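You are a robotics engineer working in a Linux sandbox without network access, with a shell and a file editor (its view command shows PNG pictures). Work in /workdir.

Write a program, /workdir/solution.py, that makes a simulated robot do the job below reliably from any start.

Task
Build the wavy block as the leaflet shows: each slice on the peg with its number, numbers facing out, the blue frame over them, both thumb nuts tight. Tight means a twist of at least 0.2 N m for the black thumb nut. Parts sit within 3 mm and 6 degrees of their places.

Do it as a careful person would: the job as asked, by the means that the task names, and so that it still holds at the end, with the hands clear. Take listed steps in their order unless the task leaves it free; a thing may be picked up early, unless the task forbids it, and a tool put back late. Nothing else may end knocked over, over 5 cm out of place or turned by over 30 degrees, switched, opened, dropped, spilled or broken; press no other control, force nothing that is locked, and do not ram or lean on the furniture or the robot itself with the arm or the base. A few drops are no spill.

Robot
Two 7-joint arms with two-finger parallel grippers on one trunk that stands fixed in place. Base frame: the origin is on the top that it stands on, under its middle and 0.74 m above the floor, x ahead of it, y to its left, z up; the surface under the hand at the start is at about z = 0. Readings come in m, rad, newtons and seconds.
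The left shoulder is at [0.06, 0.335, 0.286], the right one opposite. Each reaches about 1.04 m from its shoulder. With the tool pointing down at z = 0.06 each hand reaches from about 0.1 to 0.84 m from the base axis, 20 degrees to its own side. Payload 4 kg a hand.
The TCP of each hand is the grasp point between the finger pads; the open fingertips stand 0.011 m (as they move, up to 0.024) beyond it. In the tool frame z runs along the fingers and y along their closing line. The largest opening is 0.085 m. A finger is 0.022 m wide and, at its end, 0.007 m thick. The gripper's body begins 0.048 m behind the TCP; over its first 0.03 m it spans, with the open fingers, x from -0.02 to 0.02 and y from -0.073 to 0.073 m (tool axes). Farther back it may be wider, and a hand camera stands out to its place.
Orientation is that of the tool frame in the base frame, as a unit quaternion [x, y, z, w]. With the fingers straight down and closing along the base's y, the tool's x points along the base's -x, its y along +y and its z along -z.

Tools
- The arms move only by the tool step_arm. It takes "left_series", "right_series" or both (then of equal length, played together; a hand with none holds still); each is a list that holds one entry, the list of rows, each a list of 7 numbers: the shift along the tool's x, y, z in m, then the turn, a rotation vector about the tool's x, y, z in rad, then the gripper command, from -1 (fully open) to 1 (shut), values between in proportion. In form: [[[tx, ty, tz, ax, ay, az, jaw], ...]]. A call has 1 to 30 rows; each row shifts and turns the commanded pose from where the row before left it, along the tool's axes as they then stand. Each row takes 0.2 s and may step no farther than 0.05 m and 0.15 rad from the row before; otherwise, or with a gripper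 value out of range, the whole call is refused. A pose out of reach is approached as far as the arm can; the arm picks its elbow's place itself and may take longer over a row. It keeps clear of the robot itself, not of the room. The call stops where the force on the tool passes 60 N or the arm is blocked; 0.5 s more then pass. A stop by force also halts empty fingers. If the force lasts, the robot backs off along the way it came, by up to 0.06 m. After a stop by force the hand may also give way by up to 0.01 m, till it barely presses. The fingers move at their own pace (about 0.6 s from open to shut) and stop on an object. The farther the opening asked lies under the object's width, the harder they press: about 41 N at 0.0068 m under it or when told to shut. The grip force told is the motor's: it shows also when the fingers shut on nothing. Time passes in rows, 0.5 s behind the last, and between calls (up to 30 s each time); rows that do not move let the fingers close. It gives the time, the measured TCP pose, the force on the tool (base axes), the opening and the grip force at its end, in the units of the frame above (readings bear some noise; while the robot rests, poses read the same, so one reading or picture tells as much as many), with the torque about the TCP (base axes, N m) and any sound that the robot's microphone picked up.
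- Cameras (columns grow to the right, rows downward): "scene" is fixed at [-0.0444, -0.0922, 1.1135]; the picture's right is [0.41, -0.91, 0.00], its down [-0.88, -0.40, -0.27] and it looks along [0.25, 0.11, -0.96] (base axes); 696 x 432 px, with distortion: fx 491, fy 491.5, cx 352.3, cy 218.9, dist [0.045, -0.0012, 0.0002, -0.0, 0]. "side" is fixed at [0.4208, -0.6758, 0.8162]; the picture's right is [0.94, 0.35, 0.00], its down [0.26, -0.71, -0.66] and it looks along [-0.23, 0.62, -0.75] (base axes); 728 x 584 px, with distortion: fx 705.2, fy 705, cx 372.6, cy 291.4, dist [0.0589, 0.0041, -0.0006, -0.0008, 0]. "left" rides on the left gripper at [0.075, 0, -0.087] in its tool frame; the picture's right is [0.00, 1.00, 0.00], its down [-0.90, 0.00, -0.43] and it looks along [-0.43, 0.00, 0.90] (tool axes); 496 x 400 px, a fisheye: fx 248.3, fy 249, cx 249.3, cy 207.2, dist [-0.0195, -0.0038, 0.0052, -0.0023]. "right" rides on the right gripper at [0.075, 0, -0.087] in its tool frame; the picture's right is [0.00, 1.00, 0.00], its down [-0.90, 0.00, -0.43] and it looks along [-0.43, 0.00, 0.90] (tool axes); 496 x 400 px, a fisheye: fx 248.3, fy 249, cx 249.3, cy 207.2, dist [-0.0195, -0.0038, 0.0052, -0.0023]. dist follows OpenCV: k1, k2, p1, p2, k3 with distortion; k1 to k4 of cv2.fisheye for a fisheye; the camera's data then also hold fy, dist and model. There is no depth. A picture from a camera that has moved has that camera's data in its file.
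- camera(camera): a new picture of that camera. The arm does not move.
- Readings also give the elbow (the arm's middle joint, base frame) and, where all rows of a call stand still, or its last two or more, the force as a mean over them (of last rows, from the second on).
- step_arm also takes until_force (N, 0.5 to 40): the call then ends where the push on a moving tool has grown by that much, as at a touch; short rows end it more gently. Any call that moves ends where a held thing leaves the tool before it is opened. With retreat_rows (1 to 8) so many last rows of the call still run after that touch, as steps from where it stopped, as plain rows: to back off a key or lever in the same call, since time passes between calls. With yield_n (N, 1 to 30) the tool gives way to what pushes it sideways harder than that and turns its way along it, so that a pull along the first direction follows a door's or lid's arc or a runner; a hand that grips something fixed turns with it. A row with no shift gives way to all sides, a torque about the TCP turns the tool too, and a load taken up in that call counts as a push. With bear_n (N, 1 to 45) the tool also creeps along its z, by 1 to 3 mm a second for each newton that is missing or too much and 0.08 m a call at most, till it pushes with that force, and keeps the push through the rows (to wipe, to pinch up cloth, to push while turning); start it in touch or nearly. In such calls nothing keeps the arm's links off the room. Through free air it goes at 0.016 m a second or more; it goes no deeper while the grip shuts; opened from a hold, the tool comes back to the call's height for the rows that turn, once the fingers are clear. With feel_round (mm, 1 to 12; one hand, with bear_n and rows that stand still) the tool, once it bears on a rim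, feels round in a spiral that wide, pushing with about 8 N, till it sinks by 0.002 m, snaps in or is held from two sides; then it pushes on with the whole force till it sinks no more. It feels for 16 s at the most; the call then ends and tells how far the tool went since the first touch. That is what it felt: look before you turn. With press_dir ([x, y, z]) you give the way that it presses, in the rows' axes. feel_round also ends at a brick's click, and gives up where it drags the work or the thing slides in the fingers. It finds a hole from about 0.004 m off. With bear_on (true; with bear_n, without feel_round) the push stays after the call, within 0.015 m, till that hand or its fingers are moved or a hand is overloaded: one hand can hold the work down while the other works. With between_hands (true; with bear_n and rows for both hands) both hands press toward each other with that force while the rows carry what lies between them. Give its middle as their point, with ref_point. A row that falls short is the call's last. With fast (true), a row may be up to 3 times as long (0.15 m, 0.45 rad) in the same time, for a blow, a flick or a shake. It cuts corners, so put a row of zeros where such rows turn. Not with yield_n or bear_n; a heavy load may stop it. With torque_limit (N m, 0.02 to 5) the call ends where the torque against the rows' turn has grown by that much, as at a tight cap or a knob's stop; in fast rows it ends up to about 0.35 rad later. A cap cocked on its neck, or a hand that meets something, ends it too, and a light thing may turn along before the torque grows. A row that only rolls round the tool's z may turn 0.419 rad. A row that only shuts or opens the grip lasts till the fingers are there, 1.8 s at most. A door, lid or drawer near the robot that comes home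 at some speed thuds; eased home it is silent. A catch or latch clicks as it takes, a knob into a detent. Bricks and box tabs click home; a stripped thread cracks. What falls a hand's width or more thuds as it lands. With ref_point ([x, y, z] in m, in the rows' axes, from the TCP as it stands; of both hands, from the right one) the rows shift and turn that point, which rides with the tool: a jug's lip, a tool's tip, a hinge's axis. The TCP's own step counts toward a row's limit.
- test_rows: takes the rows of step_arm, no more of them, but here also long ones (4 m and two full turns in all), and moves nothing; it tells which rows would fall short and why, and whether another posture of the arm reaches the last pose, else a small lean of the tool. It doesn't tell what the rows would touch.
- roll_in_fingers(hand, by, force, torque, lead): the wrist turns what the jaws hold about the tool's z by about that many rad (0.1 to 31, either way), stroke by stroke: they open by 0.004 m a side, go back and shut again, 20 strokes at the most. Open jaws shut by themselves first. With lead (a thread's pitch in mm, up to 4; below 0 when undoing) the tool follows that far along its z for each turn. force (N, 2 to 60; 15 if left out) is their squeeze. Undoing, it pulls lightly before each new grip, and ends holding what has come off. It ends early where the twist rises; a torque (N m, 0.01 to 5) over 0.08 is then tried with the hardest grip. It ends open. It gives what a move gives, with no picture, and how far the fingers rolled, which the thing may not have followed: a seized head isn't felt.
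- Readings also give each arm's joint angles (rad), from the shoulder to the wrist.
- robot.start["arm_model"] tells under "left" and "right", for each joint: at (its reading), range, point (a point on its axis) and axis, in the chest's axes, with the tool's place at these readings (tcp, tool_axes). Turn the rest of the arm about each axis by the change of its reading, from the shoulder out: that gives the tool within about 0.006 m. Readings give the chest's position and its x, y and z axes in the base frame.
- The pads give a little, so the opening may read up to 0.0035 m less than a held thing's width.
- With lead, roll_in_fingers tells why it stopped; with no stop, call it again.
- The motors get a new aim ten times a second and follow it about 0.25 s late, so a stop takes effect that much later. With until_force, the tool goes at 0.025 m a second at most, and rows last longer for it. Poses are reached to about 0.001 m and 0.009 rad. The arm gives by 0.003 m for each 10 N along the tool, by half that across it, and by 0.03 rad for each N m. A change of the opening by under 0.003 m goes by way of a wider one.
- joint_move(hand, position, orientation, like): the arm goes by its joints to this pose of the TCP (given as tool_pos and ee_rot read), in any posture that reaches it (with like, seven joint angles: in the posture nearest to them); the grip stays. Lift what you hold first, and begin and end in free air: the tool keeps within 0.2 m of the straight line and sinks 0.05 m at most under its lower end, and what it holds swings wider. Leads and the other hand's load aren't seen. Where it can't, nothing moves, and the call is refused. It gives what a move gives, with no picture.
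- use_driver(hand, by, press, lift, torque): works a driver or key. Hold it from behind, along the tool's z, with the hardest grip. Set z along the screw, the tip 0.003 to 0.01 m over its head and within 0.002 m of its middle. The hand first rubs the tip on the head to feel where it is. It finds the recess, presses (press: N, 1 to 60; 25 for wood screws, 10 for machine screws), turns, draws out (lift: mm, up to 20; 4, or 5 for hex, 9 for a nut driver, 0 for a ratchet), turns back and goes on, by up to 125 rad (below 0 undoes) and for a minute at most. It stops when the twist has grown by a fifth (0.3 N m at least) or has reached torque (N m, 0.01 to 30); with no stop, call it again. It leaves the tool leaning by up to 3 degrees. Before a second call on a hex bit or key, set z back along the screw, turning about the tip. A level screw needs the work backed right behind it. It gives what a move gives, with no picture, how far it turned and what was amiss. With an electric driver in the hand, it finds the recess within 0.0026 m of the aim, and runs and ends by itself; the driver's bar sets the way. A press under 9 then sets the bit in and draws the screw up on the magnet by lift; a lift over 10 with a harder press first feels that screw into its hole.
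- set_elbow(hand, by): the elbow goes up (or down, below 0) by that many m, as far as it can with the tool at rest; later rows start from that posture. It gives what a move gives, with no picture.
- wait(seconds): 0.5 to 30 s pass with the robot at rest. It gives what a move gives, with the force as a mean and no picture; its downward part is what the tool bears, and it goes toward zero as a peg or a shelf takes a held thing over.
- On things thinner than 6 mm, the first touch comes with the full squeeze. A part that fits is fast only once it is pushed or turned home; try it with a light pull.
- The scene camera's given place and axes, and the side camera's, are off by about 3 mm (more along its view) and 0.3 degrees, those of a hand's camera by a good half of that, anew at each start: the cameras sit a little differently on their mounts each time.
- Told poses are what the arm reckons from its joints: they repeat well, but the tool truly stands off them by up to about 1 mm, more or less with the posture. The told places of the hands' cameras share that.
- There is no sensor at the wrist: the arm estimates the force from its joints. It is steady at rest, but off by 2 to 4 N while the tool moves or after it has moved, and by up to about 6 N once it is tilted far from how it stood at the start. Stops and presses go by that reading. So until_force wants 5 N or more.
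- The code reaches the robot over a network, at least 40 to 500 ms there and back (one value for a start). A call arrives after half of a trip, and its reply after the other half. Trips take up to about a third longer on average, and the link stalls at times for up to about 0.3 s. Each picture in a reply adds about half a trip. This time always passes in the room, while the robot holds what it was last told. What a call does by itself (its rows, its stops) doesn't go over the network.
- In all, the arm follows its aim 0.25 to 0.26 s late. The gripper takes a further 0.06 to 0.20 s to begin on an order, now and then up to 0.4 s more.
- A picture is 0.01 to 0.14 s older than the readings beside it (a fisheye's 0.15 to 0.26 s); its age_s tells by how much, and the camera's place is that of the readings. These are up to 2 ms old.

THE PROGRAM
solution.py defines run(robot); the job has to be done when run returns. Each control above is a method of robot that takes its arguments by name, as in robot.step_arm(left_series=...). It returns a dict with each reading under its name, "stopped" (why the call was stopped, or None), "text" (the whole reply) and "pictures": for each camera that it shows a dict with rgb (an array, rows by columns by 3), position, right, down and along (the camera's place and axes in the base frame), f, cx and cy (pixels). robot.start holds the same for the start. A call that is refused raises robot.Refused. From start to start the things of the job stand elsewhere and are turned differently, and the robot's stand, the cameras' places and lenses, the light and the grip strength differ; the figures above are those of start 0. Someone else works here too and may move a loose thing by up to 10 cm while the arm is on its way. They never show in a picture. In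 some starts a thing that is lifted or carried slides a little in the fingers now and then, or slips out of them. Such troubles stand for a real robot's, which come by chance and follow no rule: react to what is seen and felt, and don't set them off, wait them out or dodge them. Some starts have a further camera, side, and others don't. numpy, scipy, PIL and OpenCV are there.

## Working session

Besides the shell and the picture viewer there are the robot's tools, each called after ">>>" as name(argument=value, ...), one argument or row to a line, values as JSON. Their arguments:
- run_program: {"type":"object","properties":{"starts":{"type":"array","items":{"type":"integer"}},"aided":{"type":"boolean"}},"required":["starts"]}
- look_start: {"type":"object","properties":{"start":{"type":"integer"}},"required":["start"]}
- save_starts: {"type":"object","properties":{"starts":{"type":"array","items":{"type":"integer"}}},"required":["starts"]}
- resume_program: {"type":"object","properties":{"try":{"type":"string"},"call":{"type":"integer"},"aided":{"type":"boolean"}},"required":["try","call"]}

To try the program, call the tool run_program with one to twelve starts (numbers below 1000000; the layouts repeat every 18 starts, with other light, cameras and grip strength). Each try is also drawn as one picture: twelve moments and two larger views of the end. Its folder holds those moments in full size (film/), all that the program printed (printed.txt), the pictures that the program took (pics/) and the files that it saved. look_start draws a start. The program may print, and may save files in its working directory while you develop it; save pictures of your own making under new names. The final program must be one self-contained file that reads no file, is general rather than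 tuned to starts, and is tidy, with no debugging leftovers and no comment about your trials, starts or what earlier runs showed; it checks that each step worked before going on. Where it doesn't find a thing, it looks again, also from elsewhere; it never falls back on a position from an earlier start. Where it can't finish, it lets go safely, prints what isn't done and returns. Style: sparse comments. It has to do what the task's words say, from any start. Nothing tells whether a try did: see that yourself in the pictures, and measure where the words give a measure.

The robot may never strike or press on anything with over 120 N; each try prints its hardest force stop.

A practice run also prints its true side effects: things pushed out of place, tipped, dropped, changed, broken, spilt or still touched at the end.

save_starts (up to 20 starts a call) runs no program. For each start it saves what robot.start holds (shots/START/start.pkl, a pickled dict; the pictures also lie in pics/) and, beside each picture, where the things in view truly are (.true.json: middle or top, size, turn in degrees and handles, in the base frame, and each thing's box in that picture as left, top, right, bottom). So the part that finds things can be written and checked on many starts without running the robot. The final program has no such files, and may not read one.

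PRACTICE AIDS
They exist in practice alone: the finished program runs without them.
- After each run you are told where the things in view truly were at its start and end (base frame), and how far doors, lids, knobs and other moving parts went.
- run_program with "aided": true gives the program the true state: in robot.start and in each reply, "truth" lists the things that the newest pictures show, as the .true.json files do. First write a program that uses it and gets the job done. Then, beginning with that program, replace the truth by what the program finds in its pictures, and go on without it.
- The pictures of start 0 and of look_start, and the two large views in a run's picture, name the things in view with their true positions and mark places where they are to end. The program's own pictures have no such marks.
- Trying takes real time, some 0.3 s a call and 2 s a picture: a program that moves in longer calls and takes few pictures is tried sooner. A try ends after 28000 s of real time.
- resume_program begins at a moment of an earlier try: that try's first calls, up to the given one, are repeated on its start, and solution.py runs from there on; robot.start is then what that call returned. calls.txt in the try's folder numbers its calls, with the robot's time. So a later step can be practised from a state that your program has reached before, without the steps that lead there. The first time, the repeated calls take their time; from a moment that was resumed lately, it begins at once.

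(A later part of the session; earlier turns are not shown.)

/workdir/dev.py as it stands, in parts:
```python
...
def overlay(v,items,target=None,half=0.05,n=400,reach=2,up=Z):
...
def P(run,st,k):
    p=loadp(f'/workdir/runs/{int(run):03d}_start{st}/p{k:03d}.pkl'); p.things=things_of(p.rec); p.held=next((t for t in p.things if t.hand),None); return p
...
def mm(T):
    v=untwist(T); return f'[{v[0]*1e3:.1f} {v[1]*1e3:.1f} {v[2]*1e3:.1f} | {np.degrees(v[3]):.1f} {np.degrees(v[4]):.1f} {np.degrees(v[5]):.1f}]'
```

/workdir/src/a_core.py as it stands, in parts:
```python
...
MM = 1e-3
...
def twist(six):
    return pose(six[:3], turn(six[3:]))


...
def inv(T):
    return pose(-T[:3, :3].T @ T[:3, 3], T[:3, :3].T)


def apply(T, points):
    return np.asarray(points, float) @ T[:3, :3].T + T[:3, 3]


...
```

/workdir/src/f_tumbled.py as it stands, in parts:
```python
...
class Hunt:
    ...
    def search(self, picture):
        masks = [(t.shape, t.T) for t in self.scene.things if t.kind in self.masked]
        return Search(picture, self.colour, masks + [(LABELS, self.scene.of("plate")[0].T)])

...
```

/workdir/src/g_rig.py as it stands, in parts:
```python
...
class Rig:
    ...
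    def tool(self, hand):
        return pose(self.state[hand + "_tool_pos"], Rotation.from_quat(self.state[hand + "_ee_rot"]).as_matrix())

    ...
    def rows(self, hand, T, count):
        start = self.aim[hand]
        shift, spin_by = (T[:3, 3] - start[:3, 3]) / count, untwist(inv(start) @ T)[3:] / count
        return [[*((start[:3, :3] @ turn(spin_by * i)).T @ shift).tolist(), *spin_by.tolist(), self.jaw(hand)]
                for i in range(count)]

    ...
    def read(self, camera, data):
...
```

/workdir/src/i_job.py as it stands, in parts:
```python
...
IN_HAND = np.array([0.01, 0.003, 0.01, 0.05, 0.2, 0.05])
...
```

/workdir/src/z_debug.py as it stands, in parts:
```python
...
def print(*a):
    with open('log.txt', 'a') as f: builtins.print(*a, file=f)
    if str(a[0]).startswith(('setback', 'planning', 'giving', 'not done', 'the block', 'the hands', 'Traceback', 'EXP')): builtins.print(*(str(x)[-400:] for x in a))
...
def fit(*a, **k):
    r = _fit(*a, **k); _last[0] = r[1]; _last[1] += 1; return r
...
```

View /workdir/v/a.png

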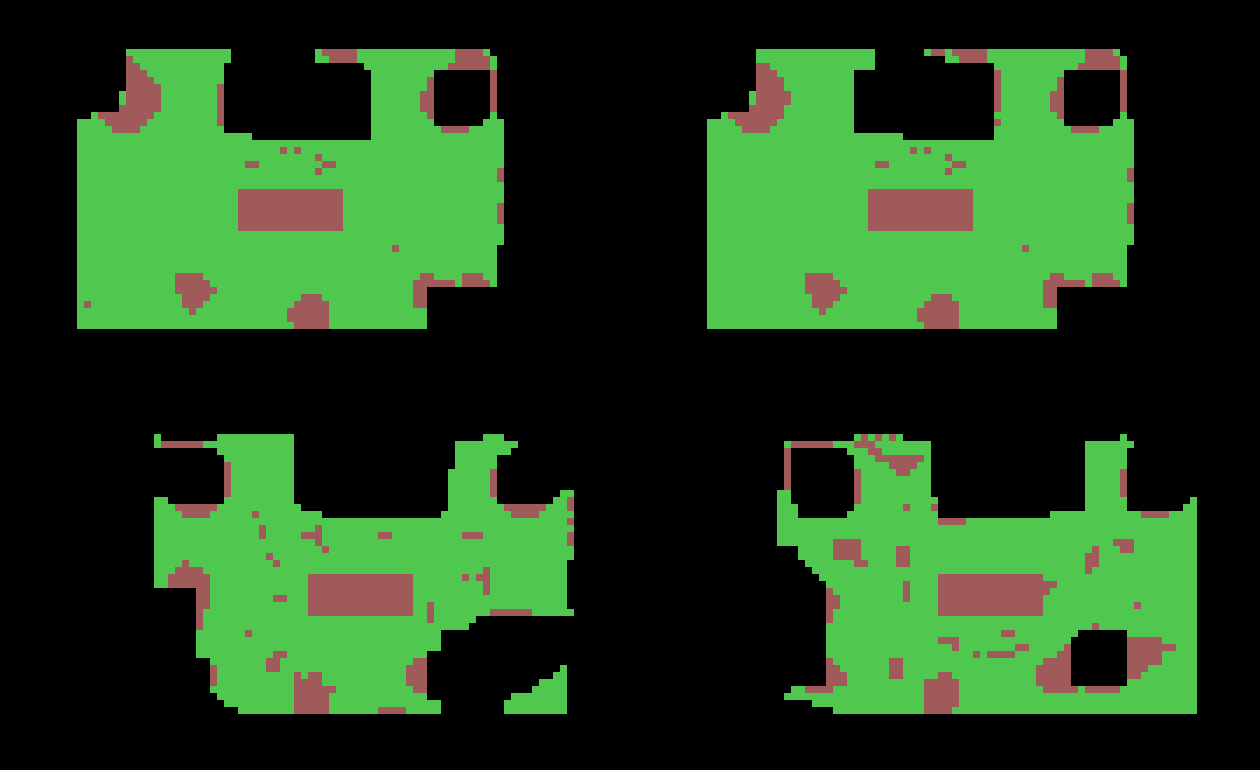

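```bash
cd /workdir; n=$(grep -n "setback: the slice does not go" runs/018_start32/log.txt | cut -d: -f1); sed -n "$((n+12)),$((n+56))p" runs/018_start32/log.txt | cut -c1-200; cat > t39.py <<'EOF'
from dev import *
ims=[]
for k in (25,26):
    p=P(18,32,k); t=p.held; nom=p.tool@inv(t.hold.pose)
    for off in ([-0.6,-0.1,-1.5,0.4,-1.0,-0.3],[0.7,-0.9,1.5,0.6,2.1,-0.4]):
        T=nom@twist(np.r_[np.array(off[:3])*MM,np.radians(off[3:])])
        T2,s,w=fit(t.shape,T,[p],IN_HAND,reaches=(2,1.5),axes=p.tool[:3,:3])
        print(k,mm(inv(nom)@T2),s,w)
        ims.append(overlay(p,[(t.shape,T2)],apply(T2,t.shape.middle),0.045,n=480,up=p.tool[:3,0]))
cv2.imwrite('v/b.png',np.vstack([np.hstack(ims[:2]),np.hstack(ims[2:])]))
EOF
python3 t39.py
```

```text
PLAN slice1(0.380,-0.166,-135) left [0.052 0.    0.    0.    0.    0.    0.02 ] final=True goal=[0.2403 0.0747] q=[1.0047 0.8211 0.     1.1937 0.     1.1268 1.3515] -> [ 0.9581  0.2797  0.      2.1658
   #99 205.6 step_arm left  p=[0.3791, -0.1697, 0.1283] F=[-1.8, -1.7, 0.3] w=0.0741 q7=1.349  
   #100 206.5 joint_move left  p=[0.3765, -0.1704, 0.1284] F=[-1.9, -2.4, 0.0] w=0.0741 q7=1.333  
   picture p040 left (#101) cpu=34
     follow slice1(0.382,-0.168,-135) moved [-0.4 2.2 -0.1 | 0.1 0.0 0.3] there=True doubt=-2.59 support 0.72
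   #102 208.4 step_arm left  p=[0.3788, -0.1724, 0.074] F=[-1.2, -2.9, -1.6] w=0.0741 q7=1.314  
   picture p041 left (#103) cpu=35
     follow slice1(0.382,-0.168,-134) moved [0.1 0.5 0.4 | 0.1 -0.0 0.3] there=True doubt=-5.19 support 0.45
   #104 210.9 step_arm left {'until_force': 10} p=[0.3786, -0.172, 0.0383] F=[-1.2, 0.0, 0.4] w=0.0741 q7=1.311  
   picture p042 left (#105) cpu=35
     follow slice1(0.382,-0.167,-135) moved [-0.6 -1.2 -0.2 | -0.0 0.1 -0.1] there=True doubt=-5.19 support 0.72
   #106 212.8 step_arm left  p=[0.3783, -0.1721, 0.0389] F=[-1.6, -0.1, 0.2] w=0.052 q7=1.311  
   #107 214.0 step_arm left  p=[0.3781, -0.171, 0.1283] F=[-1.3, -4.2, -0.7] w=0.052 q7=1.325  
   #108 217.3 joint_move left  p=[0.2404, 0.0696, 0.1398] F=[-1.0, -3.0, -1.9] w=0.052 q7=0.611  
   picture p043 left (#109) cpu=35
     grip True off nominal [-1.6 -0.2 -2.5 | -0.2 -1.1 -0.6] support 0.82 fits 1
     plate [0.3 -0.7 -0.1 | -0.0 0.0 -0.0] support 0.89
     error [-0.4 -0.3 88.8 | -0.2 -1.0 -0.6]
   #110 218.3 step_arm left  p=[0.241, 0.0645, 0.13] F=[-0.4, -2.2, -1.7] w=0.052 q7=0.564  
   #111 221.6 step_arm left {'until_force': 10} p=[0.2401, 0.0654, 0.0641] F=[-1.9, -3.0, -2.2] w=0.052 q7=0.545  
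   picture p044 left (#112) cpu=35
     grip True off nominal [-1.7 -0.1 -2.5 | -0.1 -1.1 -0.7] support 0.74 fits 1
     plate [-0.0 -0.5 0.2 | 0.0 -0.0 0.0] support 0.84
     error [3.0 -0.2 13.1 | 0.3 0.1 -0.3]
   #113 222.7 step_arm left  p=[0.2402, 0.0686, 0.0616] F=[-0.5, -2.0, -1.4] w=0.052 q7=0.557  
   picture p045 left (#114) cpu=35
     grip True off nominal [-1.6 -0.2 -2.4 | -0.1 -1.1 -0.8] support 0.73 fits 1
     plate [0.0 -0.0 0.0 | 0.1 -0.0 0.0] support 0.85
     error [0.6 -0.4 10.9 | -0.1 -0.2 0.2]
   #115 223.8 step_arm left  p=[0.2415, 0.069, 0.0618] F=[-0.4, -3.4, -1.4] w=0.052 q7=0.567  
   #116 225.4 step_arm left {'until_force': 9} p=[0.2404, 0.0688, 0.0509] F=[-1.5, -2.7, 7.0] w=0.052 q7=0.55  
   picture p046 left (#117) cpu=35
     grip True off nominal [-1.7 -0.1 -2.4 | 0.0 -1.0 -0.6] support 0.11 fits 27
     plate [-0.1 -0.4 0.1 | 0.0 -0.0 -0.0] support 0.85
     error [-0.5 0.2 0.1 | 0.3 0.2 -0.1]
   #118 227.4 step_arm left  p=[0.2403, 0.0691, 0.0509] F=[-0.2, -2.6, -0.5] w=0.066 q7=0.55  
   #119 228.8 step_arm left  p=[0.2407, 0.0686, 0.1379] F=[-3.1, -2.7, -0.3] w=0.066 q7=0.562  
   picture p047 left (#120) cpu=36
     plate [0.1 -0.2 -0.8 | -0.0 -0.0 0.0] support 0.90
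SEATED slice1(0.240,0.075,-90) support 0.73
PLAN slice2(0.351,0.339,-55) left [0.052 0.    0.    0.    0.    0.    0.02 ] final=True goal=[0.2403 0.0561] q=[-0.0186  0.2633  0.      2.2518  0.0011  0.6272  0.9782] -> [ 0.9904  0.3079  0.      2
   #121 230.0 step_arm left  p=[0.2409, 0.0684, 0.1379] F=[-2.7, -2.1, -0.1] w=0.0741 q7=0.562  
   #122 233.2 joint_move left  p=[0.3537, 0.3345, 0.1278] F=[0.4, -2.5, -1.7] w=0.0741 q7=1.011  
   picture p048 left (#123) cpu=36
     follow slice2(0.352,0.339,-55) moved [0.7 0.9 -0.2 | 0.0 0.0 -0.1] there=True doubt=-1.18 support 0.41
25 [-0.7 -0.1 -1.6 | 0.4 -1.0 -0.3] 0.7340340181876653 76.0
25 [0.8 -1.0 1.6 | 0.7 2.1 -0.4] 0.7627266746599419 73.0
26 [-1.0 -0.2 -2.0 | -0.0 -1.2 -0.1] 0.680914671869562 82.0
26 [0.5 -0.9 1.3 | 0.7 2.0 -0.4] 0.7183791866897071 73.0
```

View /workdir/v/b.png

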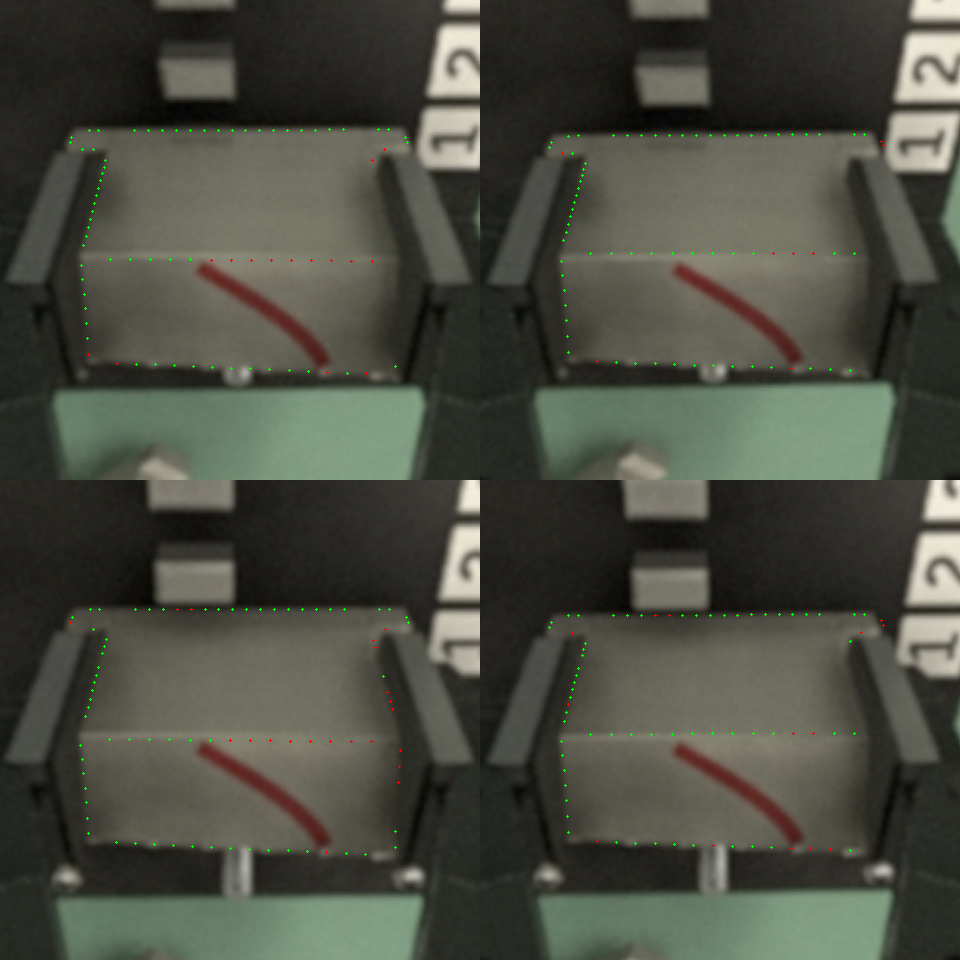

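```bash
cd /workdir; n=$(grep -n "SEATED frame" runs/018_start32/log.txt | cut -d: -f1); sed -n "$n,\$p" runs/018_start32/log.txt | grep -v "picture p\|plate \[" | cut -c1-330
```

```text
SEATED frame(0.242,0.012,90) support 0.85
PLAN nut(0.428,0.204,-0) left [0.0252 5.236  0.     0.     0.     0.     0.    ] final=True goal=[ 0.2421 -0.102 ] q=[0.3284 0.4504 0.     1.9774 0.0006 0.7136 0.7184] -> [ 1.1672  0.541   0.      1.6651 -0.004   0.938  -2.2118]
   #331 533.1 step_arm left  p=[0.4384, 0.5879, 0.3465] F=[-1.9, -1.7, 0.7] w=0.0447 q7=0.417  
   #332 536.2 joint_move left  p=[0.428, 0.2031, 0.1176] F=[-1.0, -2.4, -1.2] w=0.0447 q7=0.695  
     hole [-0.  -0.2  0. ] contrast 0.90
     follow nut(0.429,0.204,-0) moved [0.8 0.7 0.1 | -0.0 -0.0 0.0] there=True support 0.63
   #334 538.0 step_arm left  p=[0.4282, 0.205, 0.0447] F=[-0.8, -0.1, -1.5] w=0.0447 q7=0.688  
     hole [-0.2  0.2  0. ] contrast 1.18
     follow nut(0.427,0.222,0) moved [-1.5 18.0 0.1 | -0.0 -0.0 0.0] there=True support 0.49
planning anew: the nut has moved
   #336 542.3 step_arm left {'until_force': 15} p=[0.4285, 0.2044, 0.1311] F=[-1.6, -2.9, -0.8] w=0.0447 q7=0.691  
PLAN nut(0.427,0.222,0) left [0.0252 4.7124 0.     0.     0.     0.     0.    ] final=True goal=[ 0.2397 -0.1045] q=[ 0.2821  0.4389  0.      1.9981 -0.0002  0.7038  1.2889] -> [ 1.1736  0.5435  0.      1.6603 -0.0044  0.9402 -2.2143]
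   #338 545.6 joint_move left  p=[0.4275, 0.2224, 0.1182] F=[-1.0, -2.5, -0.8] w=0.0447 q7=1.288  
     hole [ 2.  -1.8  0. ] contrast 0.00
     follow nut(0.427,0.222,0) moved [0.0 0.0 0.0 | 0.0 0.0 0.0] there=False support 0.00
     see: new [] gone ['nut(0.427,0.222,0)'] missing ['nut']
     see: new ['nut(0.420,0.301,0)'] gone ['nut(0.427,0.222,0)'] missing []
planning anew: the nut is not as it seemed
PLAN nut(0.420,0.301,-0) left [0.0252 4.7124 0.     0.     0.     0.     0.    ] final=True goal=[ 0.2397 -0.1045] q=[0.0778 0.4024 0.     2.0663 0.0004 0.6723 1.4927] -> [ 1.1736  0.5435  0.      1.6603 -0.0044  0.9402 -2.2143]
   #341 548.3 joint_move left  p=[0.4195, 0.3009, 0.1176] F=[-1.2, -3.0, -2.1] w=0.0447 q7=1.494  
     hole [-0. -0.  0.] contrast 0.70
     follow nut(0.419,0.302,0) moved [-0.3 1.4 -0.0 | -0.0 -0.0 0.0] there=True support 0.70
   #343 550.3 step_arm left  p=[0.4191, 0.3026, 0.0448] F=[-1.4, -1.6, -2.5] w=0.0447 q7=1.485  
     hole [-0.   0.2  0. ] contrast 1.12
     follow nut(0.419,0.302,0) moved [-0.3 -0.5 0.2 | -0.0 -0.0 0.0] there=True support 0.54
   #345 551.8 step_arm left {'until_force': 10} p=[0.4189, 0.3015, 0.0275] F=[-1.6, -4.2, -2.0] w=0.0447 q7=1.48  
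     hole [0.2 0.4 0. ] contrast 1.09
     follow nut(0.419,0.302,0) moved [-0.3 -0.3 0.2 | -0.0 0.0 0.0] there=True support 0.46
   #347 553.4 step_arm left  p=[0.4189, 0.3016, 0.0276] F=[-1.6, -4.0, -2.4] w=0.026 q7=1.48  
   #348 554.6 step_arm left  p=[0.419, 0.3018, 0.118] F=[0.4, -2.2, -1.5] w=0.026 q7=1.499  
   #349 558.1 joint_move right  p=[0.5174, -0.3284, 0.3476] F=[2.3, 0.8, 0.7] w=0.0853 q7=-2.58  
   #350 563.5 joint_move left  p=[0.4169, 0.1421, 0.1296] F=[0.0, 0.2, -1.4] w=0.0 q7=0.126 stopped (left hand): the held thing left the tool; the commanded pose is now the measured one {'heard': 'thud'}
setback: the nut slipped out of the fingers
   #351 565.1 step_arm left  p=[0.4169, 0.1423, 0.1296] F=[0.1, 0.3, -1.4] w=0.0853 q7=0.127  
   #352 566.5 joint_move left  p=[0.4168, 0.1418, 0.2007] F=[-0.9, -2.1, -2.7] w=0.0853 q7=0.12  
     clues [(0.8, [0.426, 0.188])]
   #354 569.4 joint_move left  p=[0.4415, 0.1749, 0.1496] F=[-2.8, -1.8, -2.4] w=0.0853 q7=0.314  
   #356 574.2 joint_move left  p=[0.4416, 0.2006, 0.1498] F=[-2.9, -1.7, -1.1] w=0.0853 q7=-1.011  
   #358 582.9 joint_move left  p=[0.4162, 0.1709, 0.1499] F=[-1.6, -2.4, -0.4] w=0.0853 q7=1.642  
LOCATED [0.4262 0.1879 0.0123] ('nut(0.425,0.190,0)', array([0.4249, 0.1901, 0.0077]), 'tilt', np.float64(0.0))
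PLAN nut(0.425,0.190,0) left [0.0252 4.1888 0.     0.     0.     0.     0.    ] final=True goal=[ 0.2397 -0.1045] q=[ 0.3634  0.4529  0.      1.9719 -0.      0.7162  1.731 ] -> [ 1.1736  0.5435  0.      1.6603 -0.0044  0.9402 -2.2143]
   #361 588.4 step_arm left  p=[0.4161, 0.1709, 0.1498] F=[-2.3, -2.7, -0.4] w=0.0452 q7=1.642  
   #362 589.5 joint_move left  p=[0.4247, 0.1905, 0.1176] F=[-3.5, -2.1, -1.9] w=0.0452 q7=1.693  
     hole [-0. -0.  0.] contrast 0.70
     follow nut(0.425,0.191,0) moved [0.3 0.9 0.1 | -0.0 0.0 0.0] there=True support 0.62
   #364 591.3 step_arm left  p=[0.425, 0.1909, 0.0451] F=[-1.7, -2.4, -0.3] w=0.0452 q7=1.702  
     hole [-0.   0.2  0. ] contrast 1.03
     follow nut(0.425,0.190,0) moved [-0.1 -0.5 0.2 | -0.0 -0.0 0.0] there=True support 0.46
   #366 592.9 step_arm left {'until_force': 10} p=[0.4251, 0.1902, 0.0282] F=[-0.7, -3.8, -0.5] w=0.0452 q7=1.696  
     hole [0.2 0.4 0. ] contrast 1.00
     follow nut(0.424,0.190,0) moved [-0.6 -0.4 0.1 | -0.0 -0.0 0.0] there=True support 0.51
   #368 594.6 step_arm left  p=[0.4251, 0.1902, 0.028] F=[0.3, -2.2, -1.9] w=0.026 q7=1.695  
   #369 595.9 step_arm left  p=[0.4253, 0.1907, 0.1187] F=[-1.8, -0.9, -2.7] w=0.026 q7=1.693  
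   #370 608.0 joint_move left  p=[0.2395, -0.1041, 0.1502] F=[-1.2, 0.3, -3.1] w=0.026 q7=-2.196  
   #371 609.0 step_arm left  p=[0.2395, -0.1046, 0.0909] F=[-1.8, -1.6, -3.0] w=0.026 q7=-2.189  
     hole [0.2 0.6 0. ] contrast 1.09
   #373 610.3 step_arm left {'until_force': 8} p=[0.2415, -0.1036, 0.0812] F=[1.0, -3.1, -2.5] w=0.026 q7=-2.183  
     hole [-0.2  0.   0. ] contrast 1.07
   #375 611.5 step_arm left {'until_force': 8} p=[0.2403, -0.1039, 0.0733] F=[0.1, 0.0, -0.9] w=0.026 q7=-2.189  
   #376 613.5 step_arm left {'until_force': 6} p=[0.2402, -0.1041, 0.067] F=[-1.8, -2.8, 0.2] w=0.0255 q7=-2.21 stopped in row 6 (left hand): TOUCH's line, as far along as the tool got 
   #377 620.4 step_arm left {'bear_n': 5, 'torque_limit': 0.3} p=[0.2402, -0.1041, 0.0661] F=[0.5, -0.4, 4.8] w=0.0255 q7=1.213  
   #378 622.4 step_arm left {'until_force': 7} p=[0.2402, -0.1041, 0.0662] F=[0.6, -2.4, -0.6] w=0.0255 q7=1.213 stopped in row 7 (left hand): TOUCH's line, as far along as the tool got 
   #379 623.4 step_arm left  p=[0.2391, -0.1049, 0.0661] F=[-0.9, -2.5, -1.4] w=0.0335 q7=1.211  
   #380 624.2 step_arm left {'until_force': 10} p=[0.2392, -0.1046, 0.0639] F=[-1.2, -2.0, -2.8] w=0.0335 q7=1.204  
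   #381 685.1 roll_in_fingers left {'by': 31, 'force': 20, 'torque': 0.34, 'lead': 1.0} p=[0.2401, -0.1032, 0.0612] F=[-1.0, -2.1, -2.3] w=0.0385 q7=2.894  {'fingers rolled': 14.312, 'strokes': 6}
   #382 686.0 step_arm left {'until_force': 10} p=[0.2399, -0.1047, 0.064] F=[-0.2, -1.0, -2.2] w=0.0385 q7=2.889  
   #383 757.9 roll_in_fingers left {'by': 31, 'force': 20, 'torque': 0.34, 'lead': 1.0} p=[0.2402, -0.1034, 0.0614] F=[-0.1, -2.9, -1.2] w=0.0385 q7=2.899  {'fingers rolled': 15.708, 'strokes': 6}
   #384 758.7 step_arm left {'until_force': 10} p=[0.24, -0.104, 0.0639] F=[-0.3, -3.3, -2.7] w=0.0385 q7=2.906  
   #385 810.0 roll_in_fingers left {'by': 31, 'force': 20, 'torque': 0.34, 'lead': 1.0} p=[0.2404, -0.1035, 0.0634] F=[-2.1, -2.2, -0.7] w=0.0385 q7=0.534 the twist at the wrist rose to the torque asked for {'fingers rolled': 7.226, 'strokes': 5}
NUT HEIGHT 0.5
   #387 811.7 step_arm left  p=[0.2403, -0.1039, 0.1536] F=[-0.9, -2.4, -2.9] w=0.0385 q7=0.604  
PLAN nut(0.376,-0.277,-0) right [0.0252 3.6652 0.     0.     0.     0.     0.    ] final=True goal=[0.2406 0.1237] q=[ 0.1624  0.3348  0.      2.1873 -0.0003  0.6192 -2.7802] -> [ 1.1867  0.5773  0.      1.5961 -0.0051  0.9691  1.9539]
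   #388 814.1 joint_move left  p=[0.3917, 0.2261, 0.3234] F=[-1.1, -1.9, -2.0] w=0.0385 q7=0.604  
   #389 815.4 step_arm right  p=[0.5175, -0.3281, 0.3472] F=[1.8, 0.7, 0.0] w=0.0452 q7=-2.58  
   #390 818.7 joint_move right  p=[0.3762, -0.2765, 0.1184] F=[0.5, 0.5, 2.2] w=0.0452 q7=-2.751  
     hole [0.4 0.2 0. ] contrast 1.00
     follow nut(0.379,-0.275,-0) moved [2.8 1.8 0.1 | -0.0 0.0 0.0] there=True support 0.72
   #392 821.1 step_arm right  p=[0.3791, -0.2747, 0.0452] F=[2.7, 0.5, 1.2] w=0.0452 q7=-2.719  
     hole [0.2 0.2 0. ] contrast 1.28
     follow nut(0.378,-0.275,-0) moved [-0.8 0.0 0.2 | -0.0 0.0 0.0] there=True support 0.62
   #394 822.6 step_arm right {'until_force': 10} p=[0.3781, -0.2751, 0.0279] F=[1.6, 0.9, 2.1] w=0.0452 q7=-2.709  
     hole [0.2 0.2 0. ] contrast 1.25
     follow nut(0.378,-0.275,-0) moved [-0.1 -0.3 0.2 | -0.0 0.0 0.0] there=True support 0.56
   #396 824.1 step_arm right  p=[0.3781, -0.2751, 0.0281] F=[1.7, 1.2, 1.9] w=0.0252 q7=-2.709  
   #397 825.4 step_arm right  p=[0.3778, -0.2749, 0.118] F=[1.8, 0.0, 0.9] w=0.0252 q7=-2.726  
   #398 827.0 joint_move left  p=[0.4077, 0.329, 0.3238] F=[-0.1, -2.3, -1.9] w=0.0385 q7=0.62  
   #399 841.2 joint_move right  p=[0.2404, 0.1243, 0.1507] F=[1.5, 0.2, 1.4] w=0.0252 q7=1.944  
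   #400 842.2 step_arm right  p=[0.2421, 0.1268, 0.091] F=[1.9, 1.1, 0.9] w=0.0252 q7=1.944  
     hole [-0.6 -0.4  0. ] contrast 0.92
   #402 843.4 step_arm right {'until_force': 8} p=[0.242, 0.1254, 0.0819] F=[2.7, 1.1, 1.4] w=0.0252 q7=1.943  
     hole [0.  0.2 0. ] contrast 0.97
   #404 844.7 step_arm right {'until_force': 8} p=[0.242, 0.1255, 0.0738] F=[2.2, 1.1, 1.6] w=0.0252 q7=1.948  
   #405 846.1 step_arm right {'until_force': 6} p=[0.2415, 0.1252, 0.0689] F=[0.4, 0.1, 1.2] w=0.0252 q7=1.946 stopped in row 4 (right hand): TOUCH's line, as far along as the tool got 
   #406 853.0 step_arm right {'bear_n': 5, 'torque_limit': 0.3} p=[0.2404, 0.1252, 0.0675] F=[-0.8, -1.7, 5.5] w=0.0252 q7=-1.555  
   #407 855.0 step_arm right {'until_force': 7} p=[0.2404, 0.1252, 0.0675] F=[0.1, 0.5, -0.5] w=0.0252 q7=-1.555 stopped in row 7 (right hand): TOUCH's line, as far along as the tool got 
   #408 856.2 step_arm right  p=[0.2412, 0.1257, 0.0676] F=[1.7, 1.3, 1.6] w=0.0343 q7=-1.555  
   #409 857.1 step_arm right {'until_force': 10} p=[0.2428, 0.127, 0.0642] F=[1.5, 0.5, 1.9] w=0.0343 q7=-1.562  
   #410 928.5 roll_in_fingers right {'by': 31, 'force': 20, 'torque': 0.34, 'lead': 1.0} p=[0.2409, 0.1245, 0.0621] F=[1.8, 0.9, 1.9] w=0.038 q7=-2.295  {'fingers rolled': 16.232, 'strokes': 6}
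   #411 929.3 step_arm right {'until_force': 10} p=[0.2421, 0.1259, 0.0637] F=[1.1, 0.3, 0.5] w=0.038 q7=-2.316  
   #412 997.7 roll_in_fingers right {'by': 31, 'force': 20, 'torque': 0.34, 'lead': 1.0} p=[0.2406, 0.1254, 0.0624] F=[2.4, 0.0, 2.0] w=0.0385 q7=-2.347  {'fingers rolled': 12.566, 'strokes': 6}
   #413 998.5 step_arm right {'until_force': 10} p=[0.2419, 0.1251, 0.0645] F=[0.7, -0.7, 0.9] w=0.0385 q7=-2.356  
   #414 1028.1 roll_in_fingers right {'by': 31, 'force': 20, 'torque': 0.34, 'lead': 1.0} p=[0.2412, 0.1248, 0.0642] F=[2.8, 0.1, 1.5] w=0.0385 q7=-1.011 the twist at the wrist rose to the torque asked for {'fingers rolled': 1.972, 'strokes': 3}
NUT HEIGHT 2.5
setback: the nut jams above the frame
   #416 1031.6 step_arm right {'until_force': 15} p=[0.2411, 0.1246, 0.13] F=[3.3, 2.3, 2.1] w=0.0385 q7=-1.018  
   #417 1032.8 step_arm right  p=[0.2411, 0.1247, 0.1299] F=[3.2, 2.2, 2.4] w=0.0343 q7=-1.018  
   #418 1042.1 joint_move right  p=[0.2421, 0.1259, 0.1509] F=[1.7, 1.2, 1.2] w=0.0343 q7=1.948  
   #419 1043.0 step_arm right  p=[0.2421, 0.1259, 0.151] F=[2.0, 1.2, 1.0] w=0.0343 q7=1.948  
   #420 1047.2 step_arm right {'until_force': 10} p=[0.242, 0.1262, 0.0643] F=[1.5, 1.1, 0.0] w=0.0343 q7=1.95  
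   #421 1060.8 roll_in_fingers right {'by': 31, 'force': 20, 'torque': 0.34, 'lead': 1.0} p=[0.2416, 0.1244, 0.0645] F=[2.5, 0.4, 1.3] w=0.0395 q7=1.597 the twist at the wrist rose to the torque asked for {'fingers rolled': 0.332, 'strokes': 2}
NUT HEIGHT 1.0
   #423 1062.7 step_arm right  p=[0.2417, 0.1245, 0.1549] F=[3.2, 0.3, 1.7] w=0.0395 q7=1.583  
   #424 1063.5 step_arm left  p=[0.4078, 0.3287, 0.3236] F=[-1.7, -1.2, -0.5] w=0.0385 q7=0.616  
   #425 1064.9 step_arm right  p=[0.2416, 0.1243, 0.2205] F=[1.6, 0.7, 0.1] w=0.0395 q7=1.566  
the block is built
```

```bash
cd /workdir; n=$(grep -n "SEATED frame" runs/018_start38/log.txt | cut -d: -f1); sed -n "$n,\$p" runs/018_start38/log.txt | grep -v "picture p\|plate \[" | cut -c1-400
```

```text
SEATED frame(0.291,0.059,90) support 0.86
PLAN nut(0.066,0.183,-0) right [0.0252 5.7596 0.     0.     0.     0.     0.    ] final=True goal=[ 0.2909 -0.0548] q=[ 1.5572  0.671   0.      1.5417  0.0013  0.9289 -2.0816] -> [0.8698 0.3351 0.     2.0232 0.0007 0.7861 2.2726]
   #229 364.4 step_arm right  p=[0.2901, 0.0403, 0.1301] F=[0.2, 0.2, 1.6] w=0.0452 q7=-2.557  
   #230 366.6 joint_move right  p=[0.0648, 0.1835, 0.1178] F=[-0.8, 0.6, 1.2] w=0.0452 q7=-2.075  
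     hole [-0. -0.  0.] contrast 1.29
     follow nut(0.064,0.182,0) moved [-1.8 -1.0 -0.0 | -0.0 -0.0 0.0] there=True support 0.65
   #232 368.1 step_arm right  p=[0.0647, 0.1817, 0.045] F=[0.4, 1.0, 2.4] w=0.0452 q7=-2.072  
     hole [-0. -0.  0.] contrast 1.51
     follow nut(0.065,0.183,0) moved [0.4 0.5 0.1 | -0.0 -0.0 0.0] there=True support 0.53
   #234 369.5 step_arm right {'until_force': 10} p=[0.0647, 0.1823, 0.0272] F=[1.1, -0.3, 2.2] w=0.0452 q7=-2.07  
     hole [-0. -0.  0.] contrast 1.54
     follow nut(0.065,0.183,0) moved [0.1 0.0 0.0 | -0.0 -0.0 0.0] there=True support 0.49
   #236 371.4 step_arm right  p=[0.0647, 0.1823, 0.0276] F=[0.5, -1.1, 2.3] w=0.026 q7=-2.07  
   #237 372.6 step_arm right  p=[0.0647, 0.1823, 0.1177] F=[0.1, -1.8, 2.9] w=0.026 q7=-2.068  
   #238 385.9 joint_move right  p=[0.2911, -0.0547, 0.1509] F=[-0.5, 1.6, 1.5] w=0.026 q7=2.285  
   #239 386.8 step_arm right  p=[0.2913, -0.0552, 0.0909] F=[-1.0, -0.5, 2.3] w=0.026 q7=2.278  
     hole [-0.8  0.2  0. ] contrast 0.88
   #241 387.9 step_arm right {'until_force': 8} p=[0.2907, -0.0528, 0.0828] F=[-0.1, 0.4, 1.9] w=0.026 q7=2.271  
     hole [0. 0. 0.] contrast 0.85
   #243 389.1 step_arm right {'until_force': 8} p=[0.2894, -0.0539, 0.0733] F=[-0.4, 1.1, 2.6] w=0.026 q7=2.272  
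   #244 390.8 step_arm right {'until_force': 6} p=[0.2897, -0.054, 0.0679] F=[1.9, -0.3, 3.0] w=0.0255 q7=2.285 stopped in row 6 (right hand): TOUCH's line, as far along as the tool got 
   #245 397.7 step_arm right {'bear_n': 5, 'torque_limit': 0.3} p=[0.2906, -0.0544, 0.067] F=[0.5, -0.4, 2.3] w=0.0255 q7=-1.023  
   #246 399.4 step_arm right {'until_force': 7} p=[0.2906, -0.0544, 0.067] F=[0.4, -0.2, 1.4] w=0.0255 q7=-1.021 stopped in row 6 (right hand): TOUCH's line, as far along as the tool got 
   #247 400.4 step_arm right  p=[0.2911, -0.0543, 0.067] F=[0.5, -0.2, 2.4] w=0.0335 q7=-1.021  
   #248 401.1 step_arm right {'until_force': 10} p=[0.291, -0.0545, 0.0643] F=[1.3, 1.0, 1.6] w=0.0335 q7=-1.018  
   #249 462.2 roll_in_fingers right {'by': 31, 'force': 20, 'torque': 0.34, 'lead': 1.0} p=[0.2905, -0.0539, 0.0613] F=[0.0, 0.4, 0.2] w=0.0385 q7=-2.943  {'fingers rolled': 14.486, 'strokes': 6}
   #250 463.0 step_arm right {'until_force': 10} p=[0.2899, -0.0555, 0.0649] F=[-0.3, -1.3, 0.4] w=0.0385 q7=-2.916  
   #251 534.3 roll_in_fingers right {'by': 31, 'force': 20, 'torque': 0.34, 'lead': 1.0} p=[0.2897, -0.0539, 0.0625] F=[1.4, -0.4, 2.1] w=0.0385 q7=-3.014  {'fingers rolled': 15.708, 'strokes': 6}
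   #252 535.1 step_arm right {'until_force': 10} p=[0.291, -0.055, 0.0644] F=[0.5, 0.9, 1.0] w=0.0385 q7=-2.981  
   #253 590.4 roll_in_fingers right {'by': 31, 'force': 20, 'torque': 0.34, 'lead': 1.0} p=[0.2899, -0.0544, 0.0638] F=[0.4, -0.7, 2.9] w=0.0393 q7=-1.946 it turns too hard, or the strokes slip, at about 0.32 N m {'fingers rolled': 7.418, 'strokes': 5}
NUT HEIGHT 1.0
   #255 592.0 step_arm right  p=[0.2902, -0.0548, 0.1538] F=[1.3, -1.3, 1.1] w=0.0393 q7=-2.154  
PLAN nut(0.141,-0.229,-0) left [0.0252 0.     0.     0.     0.     0.     0.    ] final=True goal=[0.2906 0.1734] q=[ 1.4254  0.7731  0.      1.3317  0.0003  1.0368 -1.4256] -> [ 0.5889  0.1805  0.      2.2585 -0.0044  0.7024 -2.1576]
   #256 598.9 joint_move right  p=[0.2249, -0.4249, 0.2232] F=[0.0, 0.1, 0.4] w=0.0393 q7=-1.981  
   #257 602.7 joint_move right  p=[-0.107, -0.6083, 0.3436] F=[1.6, -0.4, 2.3] w=0.0393 q7=-2.126  
     OTHER POSTURE [-2.1154  0.0342 -0.      1.7074 -0.      1.3999 -2.1386] [-1.792  0.03   0.335  1.712 -0.009  1.405 -2.126]
   #258 604.3 joint_move right  p=[-0.1146, -0.6313, 0.3239] F=[1.6, 0.7, 1.7] w=0.0393 q7=-2.145  
   #259 605.5 step_arm left  p=[0.3457, 0.6878, 0.3461] F=[0.1, -0.7, 1.5] w=0.0447 q7=0.606  
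   #260 609.2 joint_move left  p=[0.5655, 0.1925, 0.2369] F=[-0.7, -0.1, 0.4] w=0.0447 q7=-0.414  
   #261 612.9 joint_move left  p=[0.1404, -0.2289, 0.1177] F=[0.8, -0.5, 0.9] w=0.0447 q7=-1.435  
     hole [0.2 0.2 0. ] contrast 1.13
     follow nut(0.141,-0.229,0) moved [-0.1 -0.6 0.0 | -0.0 -0.0 0.0] there=True support 0.64
   #263 614.4 step_arm left  p=[0.1403, -0.2292, 0.0449] F=[0.8, 1.2, 2.0] w=0.0447 q7=-1.426  
     hole [-0. -0.  0.] contrast 1.50
     follow nut(0.141,-0.229,0) moved [0.3 0.1 -0.0 | -0.0 -0.0 0.0] there=True support 0.55
   #265 615.9 step_arm left {'until_force': 10} p=[0.1403, -0.2291, 0.0266] F=[0.2, 0.4, 1.6] w=0.0447 q7=-1.426  
     hole [ 0.4 -0.   0. ] contrast 1.59
     follow nut(0.140,-0.229,-0) moved [-1.0 0.0 -0.2 | 0.0 -0.1 -0.0] there=True support 0.46
   #267 617.3 step_arm left  p=[0.1403, -0.2292, 0.027] F=[0.6, 0.2, 1.1] w=0.026 q7=-1.426  
   #268 618.6 step_arm left  p=[0.1403, -0.2294, 0.1181] F=[-1.1, 0.4, -0.8] w=0.026 q7=-1.424  
   #269 621.7 joint_move left  p=[0.2908, 0.1733, 0.1509] F=[1.5, 0.0, 0.1] w=0.026 q7=-2.143  
   #270 622.7 step_arm left  p=[0.2909, 0.1751, 0.0907] F=[-0.1, 0.1, 0.5] w=0.026 q7=-2.145  
     hole [ 0.  -0.4  0. ] contrast 1.09
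   #272 624.0 step_arm left {'until_force': 8} p=[0.2913, 0.1748, 0.0804] F=[0.1, -0.4, 1.4] w=0.026 q7=-2.136  
     hole [0. 0. 0.] contrast 1.05
   #274 625.1 step_arm left {'until_force': 8} p=[0.2909, 0.1746, 0.0731] F=[-0.8, 0.8, 2.3] w=0.026 q7=-2.133  
   #275 626.7 step_arm left {'until_force': 6} p=[0.2906, 0.1738, 0.0673] F=[0.5, -0.3, 1.9] w=0.0255 q7=-2.135 stopped in row 5 (left hand): TOUCH's line, as far along as the tool got 
   #276 635.7 step_arm left {'bear_n': 5, 'torque_limit': 0.3} p=[0.2905, 0.174, 0.0664] F=[-1.5, -1.2, 4.6] w=0.0255 q7=0.942  
   #277 637.3 step_arm left {'until_force': 7} p=[0.2906, 0.1741, 0.0665] F=[-1.4, -0.9, 0.2] w=0.0255 q7=0.946 stopped in row 5 (left hand): TOUCH's line, as far along as the tool got 
   #278 638.3 step_arm left  p=[0.2906, 0.1741, 0.0665] F=[-1.1, -0.9, 0.1] w=0.0335 q7=0.946  
   #279 639.1 step_arm left {'until_force': 10} p=[0.2908, 0.1751, 0.0636] F=[-1.1, -1.1, 0.8] w=0.0335 q7=0.937  
   #280 700.4 roll_in_fingers left {'by': 31, 'force': 20, 'torque': 0.34, 'lead': 1.0} p=[0.2901, 0.1742, 0.0612] F=[0.4, -0.9, 0.6] w=0.0385 q7=2.869  {'fingers rolled': 14.661, 'strokes': 6}
   #281 701.1 step_arm left {'until_force': 10} p=[0.2914, 0.1751, 0.0644] F=[-0.8, -0.9, -0.4] w=0.0385 q7=2.883  
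   #282 781.8 roll_in_fingers left {'by': 31, 'force': 20, 'torque': 0.34, 'lead': 1.0} p=[0.2902, 0.174, 0.0627] F=[-1.4, 0.3, -0.7] w=0.0385 q7=2.197 it turns too hard, or the strokes slip, at about 0.24 N m {'fingers rolled': 14.469, 'strokes': 7}
   #283 782.6 step_arm left {'until_force': 10} p=[0.2905, 0.1751, 0.0639] F=[-0.9, 0.0, -1.6] w=0.0385 q7=2.203  
   #284 861.0 roll_in_fingers left {'by': 31, 'force': 20, 'torque': 0.34, 'lead': 1.0} p=[0.2912, 0.1742, 0.068] F=[-0.9, 0.4, 0.9] w=0.0385 q7=1.574  {'fingers rolled': 12.811, 'strokes': 6}
   #285 861.8 step_arm left {'until_force': 10} p=[0.29, 0.1742, 0.0638] F=[1.1, -1.1, 1.5] w=0.0385 q7=1.55  
   #286 931.8 roll_in_fingers left {'by': 31, 'force': 40, 'torque': 0.34, 'lead': 1.0} p=[0.2909, 0.1741, 0.0677] F=[-0.1, 1.4, -0.7] w=0.0385 q7=1.257  {'fingers rolled': 9.058, 'strokes': 8}
   #287 932.6 step_arm left {'until_force': 10} p=[0.2906, 0.1753, 0.0633] F=[-0.9, -0.7, 0.4] w=0.0385 q7=1.255  
   #288 993.5 roll_in_fingers left {'by': 31, 'force': 60, 'torque': 0.34, 'lead': 1.0} p=[0.2905, 0.1746, 0.0679] F=[-0.2, -0.6, 0.7] w=0.0387 q7=2.824  {'fingers rolled': 11.345, 'strokes': 5}
   #289 994.3 step_arm left {'until_force': 10} p=[0.2906, 0.1746, 0.0642] F=[0.2, -0.5, 0.0] w=0.0387 q7=2.796  
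   #290 1063.5 roll_in_fingers left {'by': 31, 'force': 60, 'torque': 0.34, 'lead': 1.0} p=[0.29, 0.1751, 0.0705] F=[0.9, 0.5, 0.0] w=0.0395 q7=2.805  {'fingers rolled': 12.566, 'strokes': 5}
   #291 1064.5 step_arm left {'until_force': 10} p=[0.2908, 0.1753, 0.0637] F=[0.2, 0.6, 1.6] w=0.0395 q7=2.786  
   #292 1129.6 roll_in_fingers left {'by': 31, 'force': 60, 'torque': 0.34, 'lead': 1.0} p=[0.2901, 0.1741, 0.0668] F=[-0.5, 0.5, 0.8] w=0.0385 q7=1.534  {'fingers rolled': 8.971, 'strokes': 5}
setback: the nut does not get tight
   #293 1132.7 step_arm left {'until_force': 15} p=[0.2894, 0.1737, 0.1302] F=[-1.3, 0.8, -0.5] w=0.0385 q7=1.775  
   #294 1136.3 joint_move left  p=[0.4971, 0.4642, 0.3466] F=[-1.5, 0.0, 0.4] w=0.0385 q7=1.766  
   #295 1137.3 step_arm right  p=[-0.1146, -0.6313, 0.3238] F=[3.6, -0.2, 2.7] w=0.0341 q7=-2.143  
   #296 1140.0 joint_move right  p=[-0.06, -0.5868, 0.3214] F=[0.3, -0.3, 4.1] w=0.0341 q7=-1.84  
   #297 1144.4 joint_move right  p=[0.3287, -0.4528, 0.2181] F=[1.3, -1.9, 3.5] w=0.0341 q7=-0.595  
   #298 1148.9 joint_move right  p=[0.4499, -0.1643, 0.193] F=[1.2, -0.9, 2.9] w=0.0341 q7=0.7  
   #299 1153.3 joint_move right  p=[0.2904, 0.1751, 0.1507] F=[0.5, 0.0, 2.8] w=0.0341 q7=1.981  
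   #300 1154.1 step_arm right  p=[0.2906, 0.175, 0.1507] F=[1.0, 0.5, 2.7] w=0.0341 q7=1.981  
   #301 1158.2 step_arm right {'until_force': 10} p=[0.2909, 0.1731, 0.0638] F=[1.4, 0.1, 3.5] w=0.0341 q7=1.967  
   #302 1227.7 roll_in_fingers right {'by': 31, 'force': 20, 'torque': 0.34, 'lead': 1.0} p=[0.2899, 0.1743, 0.0643] F=[2.1, -1.5, 3.6] w=0.0385 q7=-1.925  {'fingers rolled': 13.683, 'strokes': 6}
   #303 1228.5 step_arm right {'until_force': 10} p=[0.2897, 0.173, 0.0646] F=[1.2, -2.9, 3.2] w=0.0385 q7=-1.934  
   #304 1296.6 roll_in_fingers right {'by': 31, 'force': 20, 'torque': 0.34, 'lead': 1.0} p=[0.2897, 0.1742, 0.0646] F=[1.7, -1.6, 2.1] w=0.0385 q7=-3.012  {'fingers rolled': 13.788, 'strokes': 5}
   #305 1297.4 step_arm right {'until_force': 10} p=[0.2907, 0.1731, 0.0633] F=[2.7, -0.6, 2.2] w=0.0385 q7=-2.997  
   #306 1338.5 roll_in_fingers right {'by': 31, 'force': 20, 'torque': 0.34, 'lead': 1.0} p=[0.2902, 0.1741, 0.0637] F=[1.7, -0.7, 3.2] w=0.0387 q7=-1.333 the twist at the wrist rose to the torque asked for {'fingers rolled': 4.276, 'strokes': 4}
NUT HEIGHT 1.5
   #308 1340.1 step_arm right  p=[0.2898, 0.174, 0.1539] F=[0.2, 0.5, 1.1] w=0.0387 q7=-1.351  
   #309 1340.8 step_arm left  p=[0.4972, 0.4639, 0.3466] F=[-0.5, 0.9, 0.7] w=0.0385 q7=1.765  
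   #310 1342.0 step_arm right  p=[0.2904, 0.174, 0.2199] F=[1.6, -0.4, 0.3] w=0.0387 q7=-1.361  
the block is built
```

```bash
cd /workdir; grep -h "roll_in_fingers" runs/01[1-8]_start*/log.txt | grep -o "about [0-9.]* N m\|rose to the torque asked" | sort | uniq -c; echo; grep -h "NUT HEIGHT" runs/0*_start*/log.txt | sort | uniq -c; echo; for d in runs/018_start* runs/013_start*; do echo -n "$d: "; grep "roll_in_fingers\|NUT HEIGHT" $d/log.txt | sed -E "s/.*p=\[[^,]*, [^,]*, ([0-9.]*)\].*(q7=[-0-9.]*) (.*)\{'fingers rolled': ([0-9.]*).*/\4@\1\3/; s/the twist at the wrist rose to the torque asked for/ T/; s/it turns too hard, or the strokes slip, at about/ S/; s/NUT HEIGHT/ h/" | tr '\n' ' ' ; echo; done
```

```text
      1 about 0.19 N m
      1 about 0.24 N m
      1 about 0.27 N m
      1 about 0.32 N m
     24 rose to the torque asked

      1 NUT HEIGHT -0.5
      1 NUT HEIGHT 0.0
      7 NUT HEIGHT 0.5
      7 NUT HEIGHT 1.0
      7 NUT HEIGHT 1.5
      1 NUT HEIGHT 2.0
      1 NUT HEIGHT 2.5

runs/018_start30: 14.486@0.0603  15.708@0.061  7.418@0.0608 T   h 1.5 13.788@0.0616  13.544@0.0609  2.409@0.0635 T   h 1.5 
runs/018_start31: 14.137@0.0619  15.708@0.0626  7.854@0.0634 T   h 0.5 14.661@0.0608  14.556@0.0624  1.99@0.0641 T   h 1.0 
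runs/018_start32: 14.312@0.0612  15.708@0.0614  7.226@0.0634 T   h 0.5 16.232@0.0621  12.566@0.0624  1.972@0.0642 T   h 2.5 0.332@0.0645 T   h 1.0 
runs/018_start33: 14.835@0.0635  15.533@0.0612  6.946@0.0642 T   h 0.5 13.963@0.0636  13.788@0.0636  2.059@0.0643 T   h 1.5 
runs/018_start34: 14.137@0.0609  15.708@0.06  7.854@0.0619 T   h 0.5 14.661@0.0607  14.102@0.0597  1.78@0.0616 T   h 1.0 
runs/018_start35: 14.137@0.0611  15.708@0.062  7.4@0.0628 T   h 1.0 14.137@0.0618  14.382@0.0617  4.398@0.0626 T   h 1.5 
runs/018_start36: 
runs/018_start37: 13.788@0.0633  15.708@0.0626  7.854@0.0628 T   h 0.0 14.486@0.0629  13.666@0.0627  2.164@0.0652 T   h 2.0 
runs/018_start38: 14.486@0.0613  15.708@0.0625  7.418@0.0638 S 0.32 N m   h 1.0 14.661@0.0612  14.469@0.0627 S 0.24 N m  12.811@0.068  9.058@0.0677  11.345@0.0679  12.566@0.0705  8.971@0.0668  13.683@0.0643  13.788@0.0646  4.276@0.0637 T   h 1.5 
runs/018_start39: 14.137@0.0618  15.708@0.0636  7.4@0.0645 T   h 0.5 14.661@0.0617  14.556@0.0625  1.257@0.0652 T   h 1.0 
runs/018_start40: 14.486@0.0615  15.708@0.0605  7.4@0.0637 T   h -0.5 14.661@0.0631  14.032@0.0593 S 0.27 N m  1.85@0.0636 T   h 1.0 
runs/018_start41: 14.137@0.0632  15.708@0.0633  9.529@0.0655 T   h 0.5 14.661@0.062  13.142@0.0641 S 0.19 N m  9.407@0.0689 T   h 1.5 
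runs/013_start0: 
runs/013_start1: 
runs/013_start3: 
runs/013_start4: 
runs/013_start5: 
runs/013_start8: 12.217@0.0626  14.312@0.063  10.996@0.0629 T   h 0.5 14.486@0.063  12.165@0.063  3.805@0.0631 T   h 1.5 
```

```bash
cd /workdir; python3 - <<'EOF'
import glob,re,numpy as np
for d in sorted(glob.glob('runs/018_start*')+glob.glob('runs/011_start*')):
    L=open(d+'/log.txt').read().split('\n'); kind=None; rows=[]; cur=[]
    for l in L:
        if l.startswith('PLAN'):
            if cur: rows.append((kind,np.array(cur)))
            cur=[]; kind=l.split()[1].split('(')[0]+l.split(')')[1].split()[0][0]
        m=re.search(r'grip True off nominal \[(.*) \| (.*)\] support (.*) fits (.*)',l)
        if m: cur.append([*map(float,m[1].split()),*map(float,m[2].split()),float(m[3]),int(m[4])])
    if cur: rows.append((kind,np.array(cur)))
    A=np.concatenate([r for k,r in rows if k.startswith('slice')])
    print(d[-11:],'y',A[:,1].mean().round(2),A[:,1].std().round(2),'multi',int((A[:,7]>1).sum()),'/',len(A),'jumps:',[(k,np.ptp(r[:,:6],axis=0).round(1).tolist()) for k,r in rows if np.ptp(r[:,:3],axis=0).max()>1.5 or np.ptp(r[:,3:6],axis=0).max()>2])
EOF
```

```text
Traceback (most recent call last):
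  File "<stdin>", line 3, in <module>
FileNotFoundError: [Errno 2] No such file or directory: 'runs/011_start18/log.txt'
```

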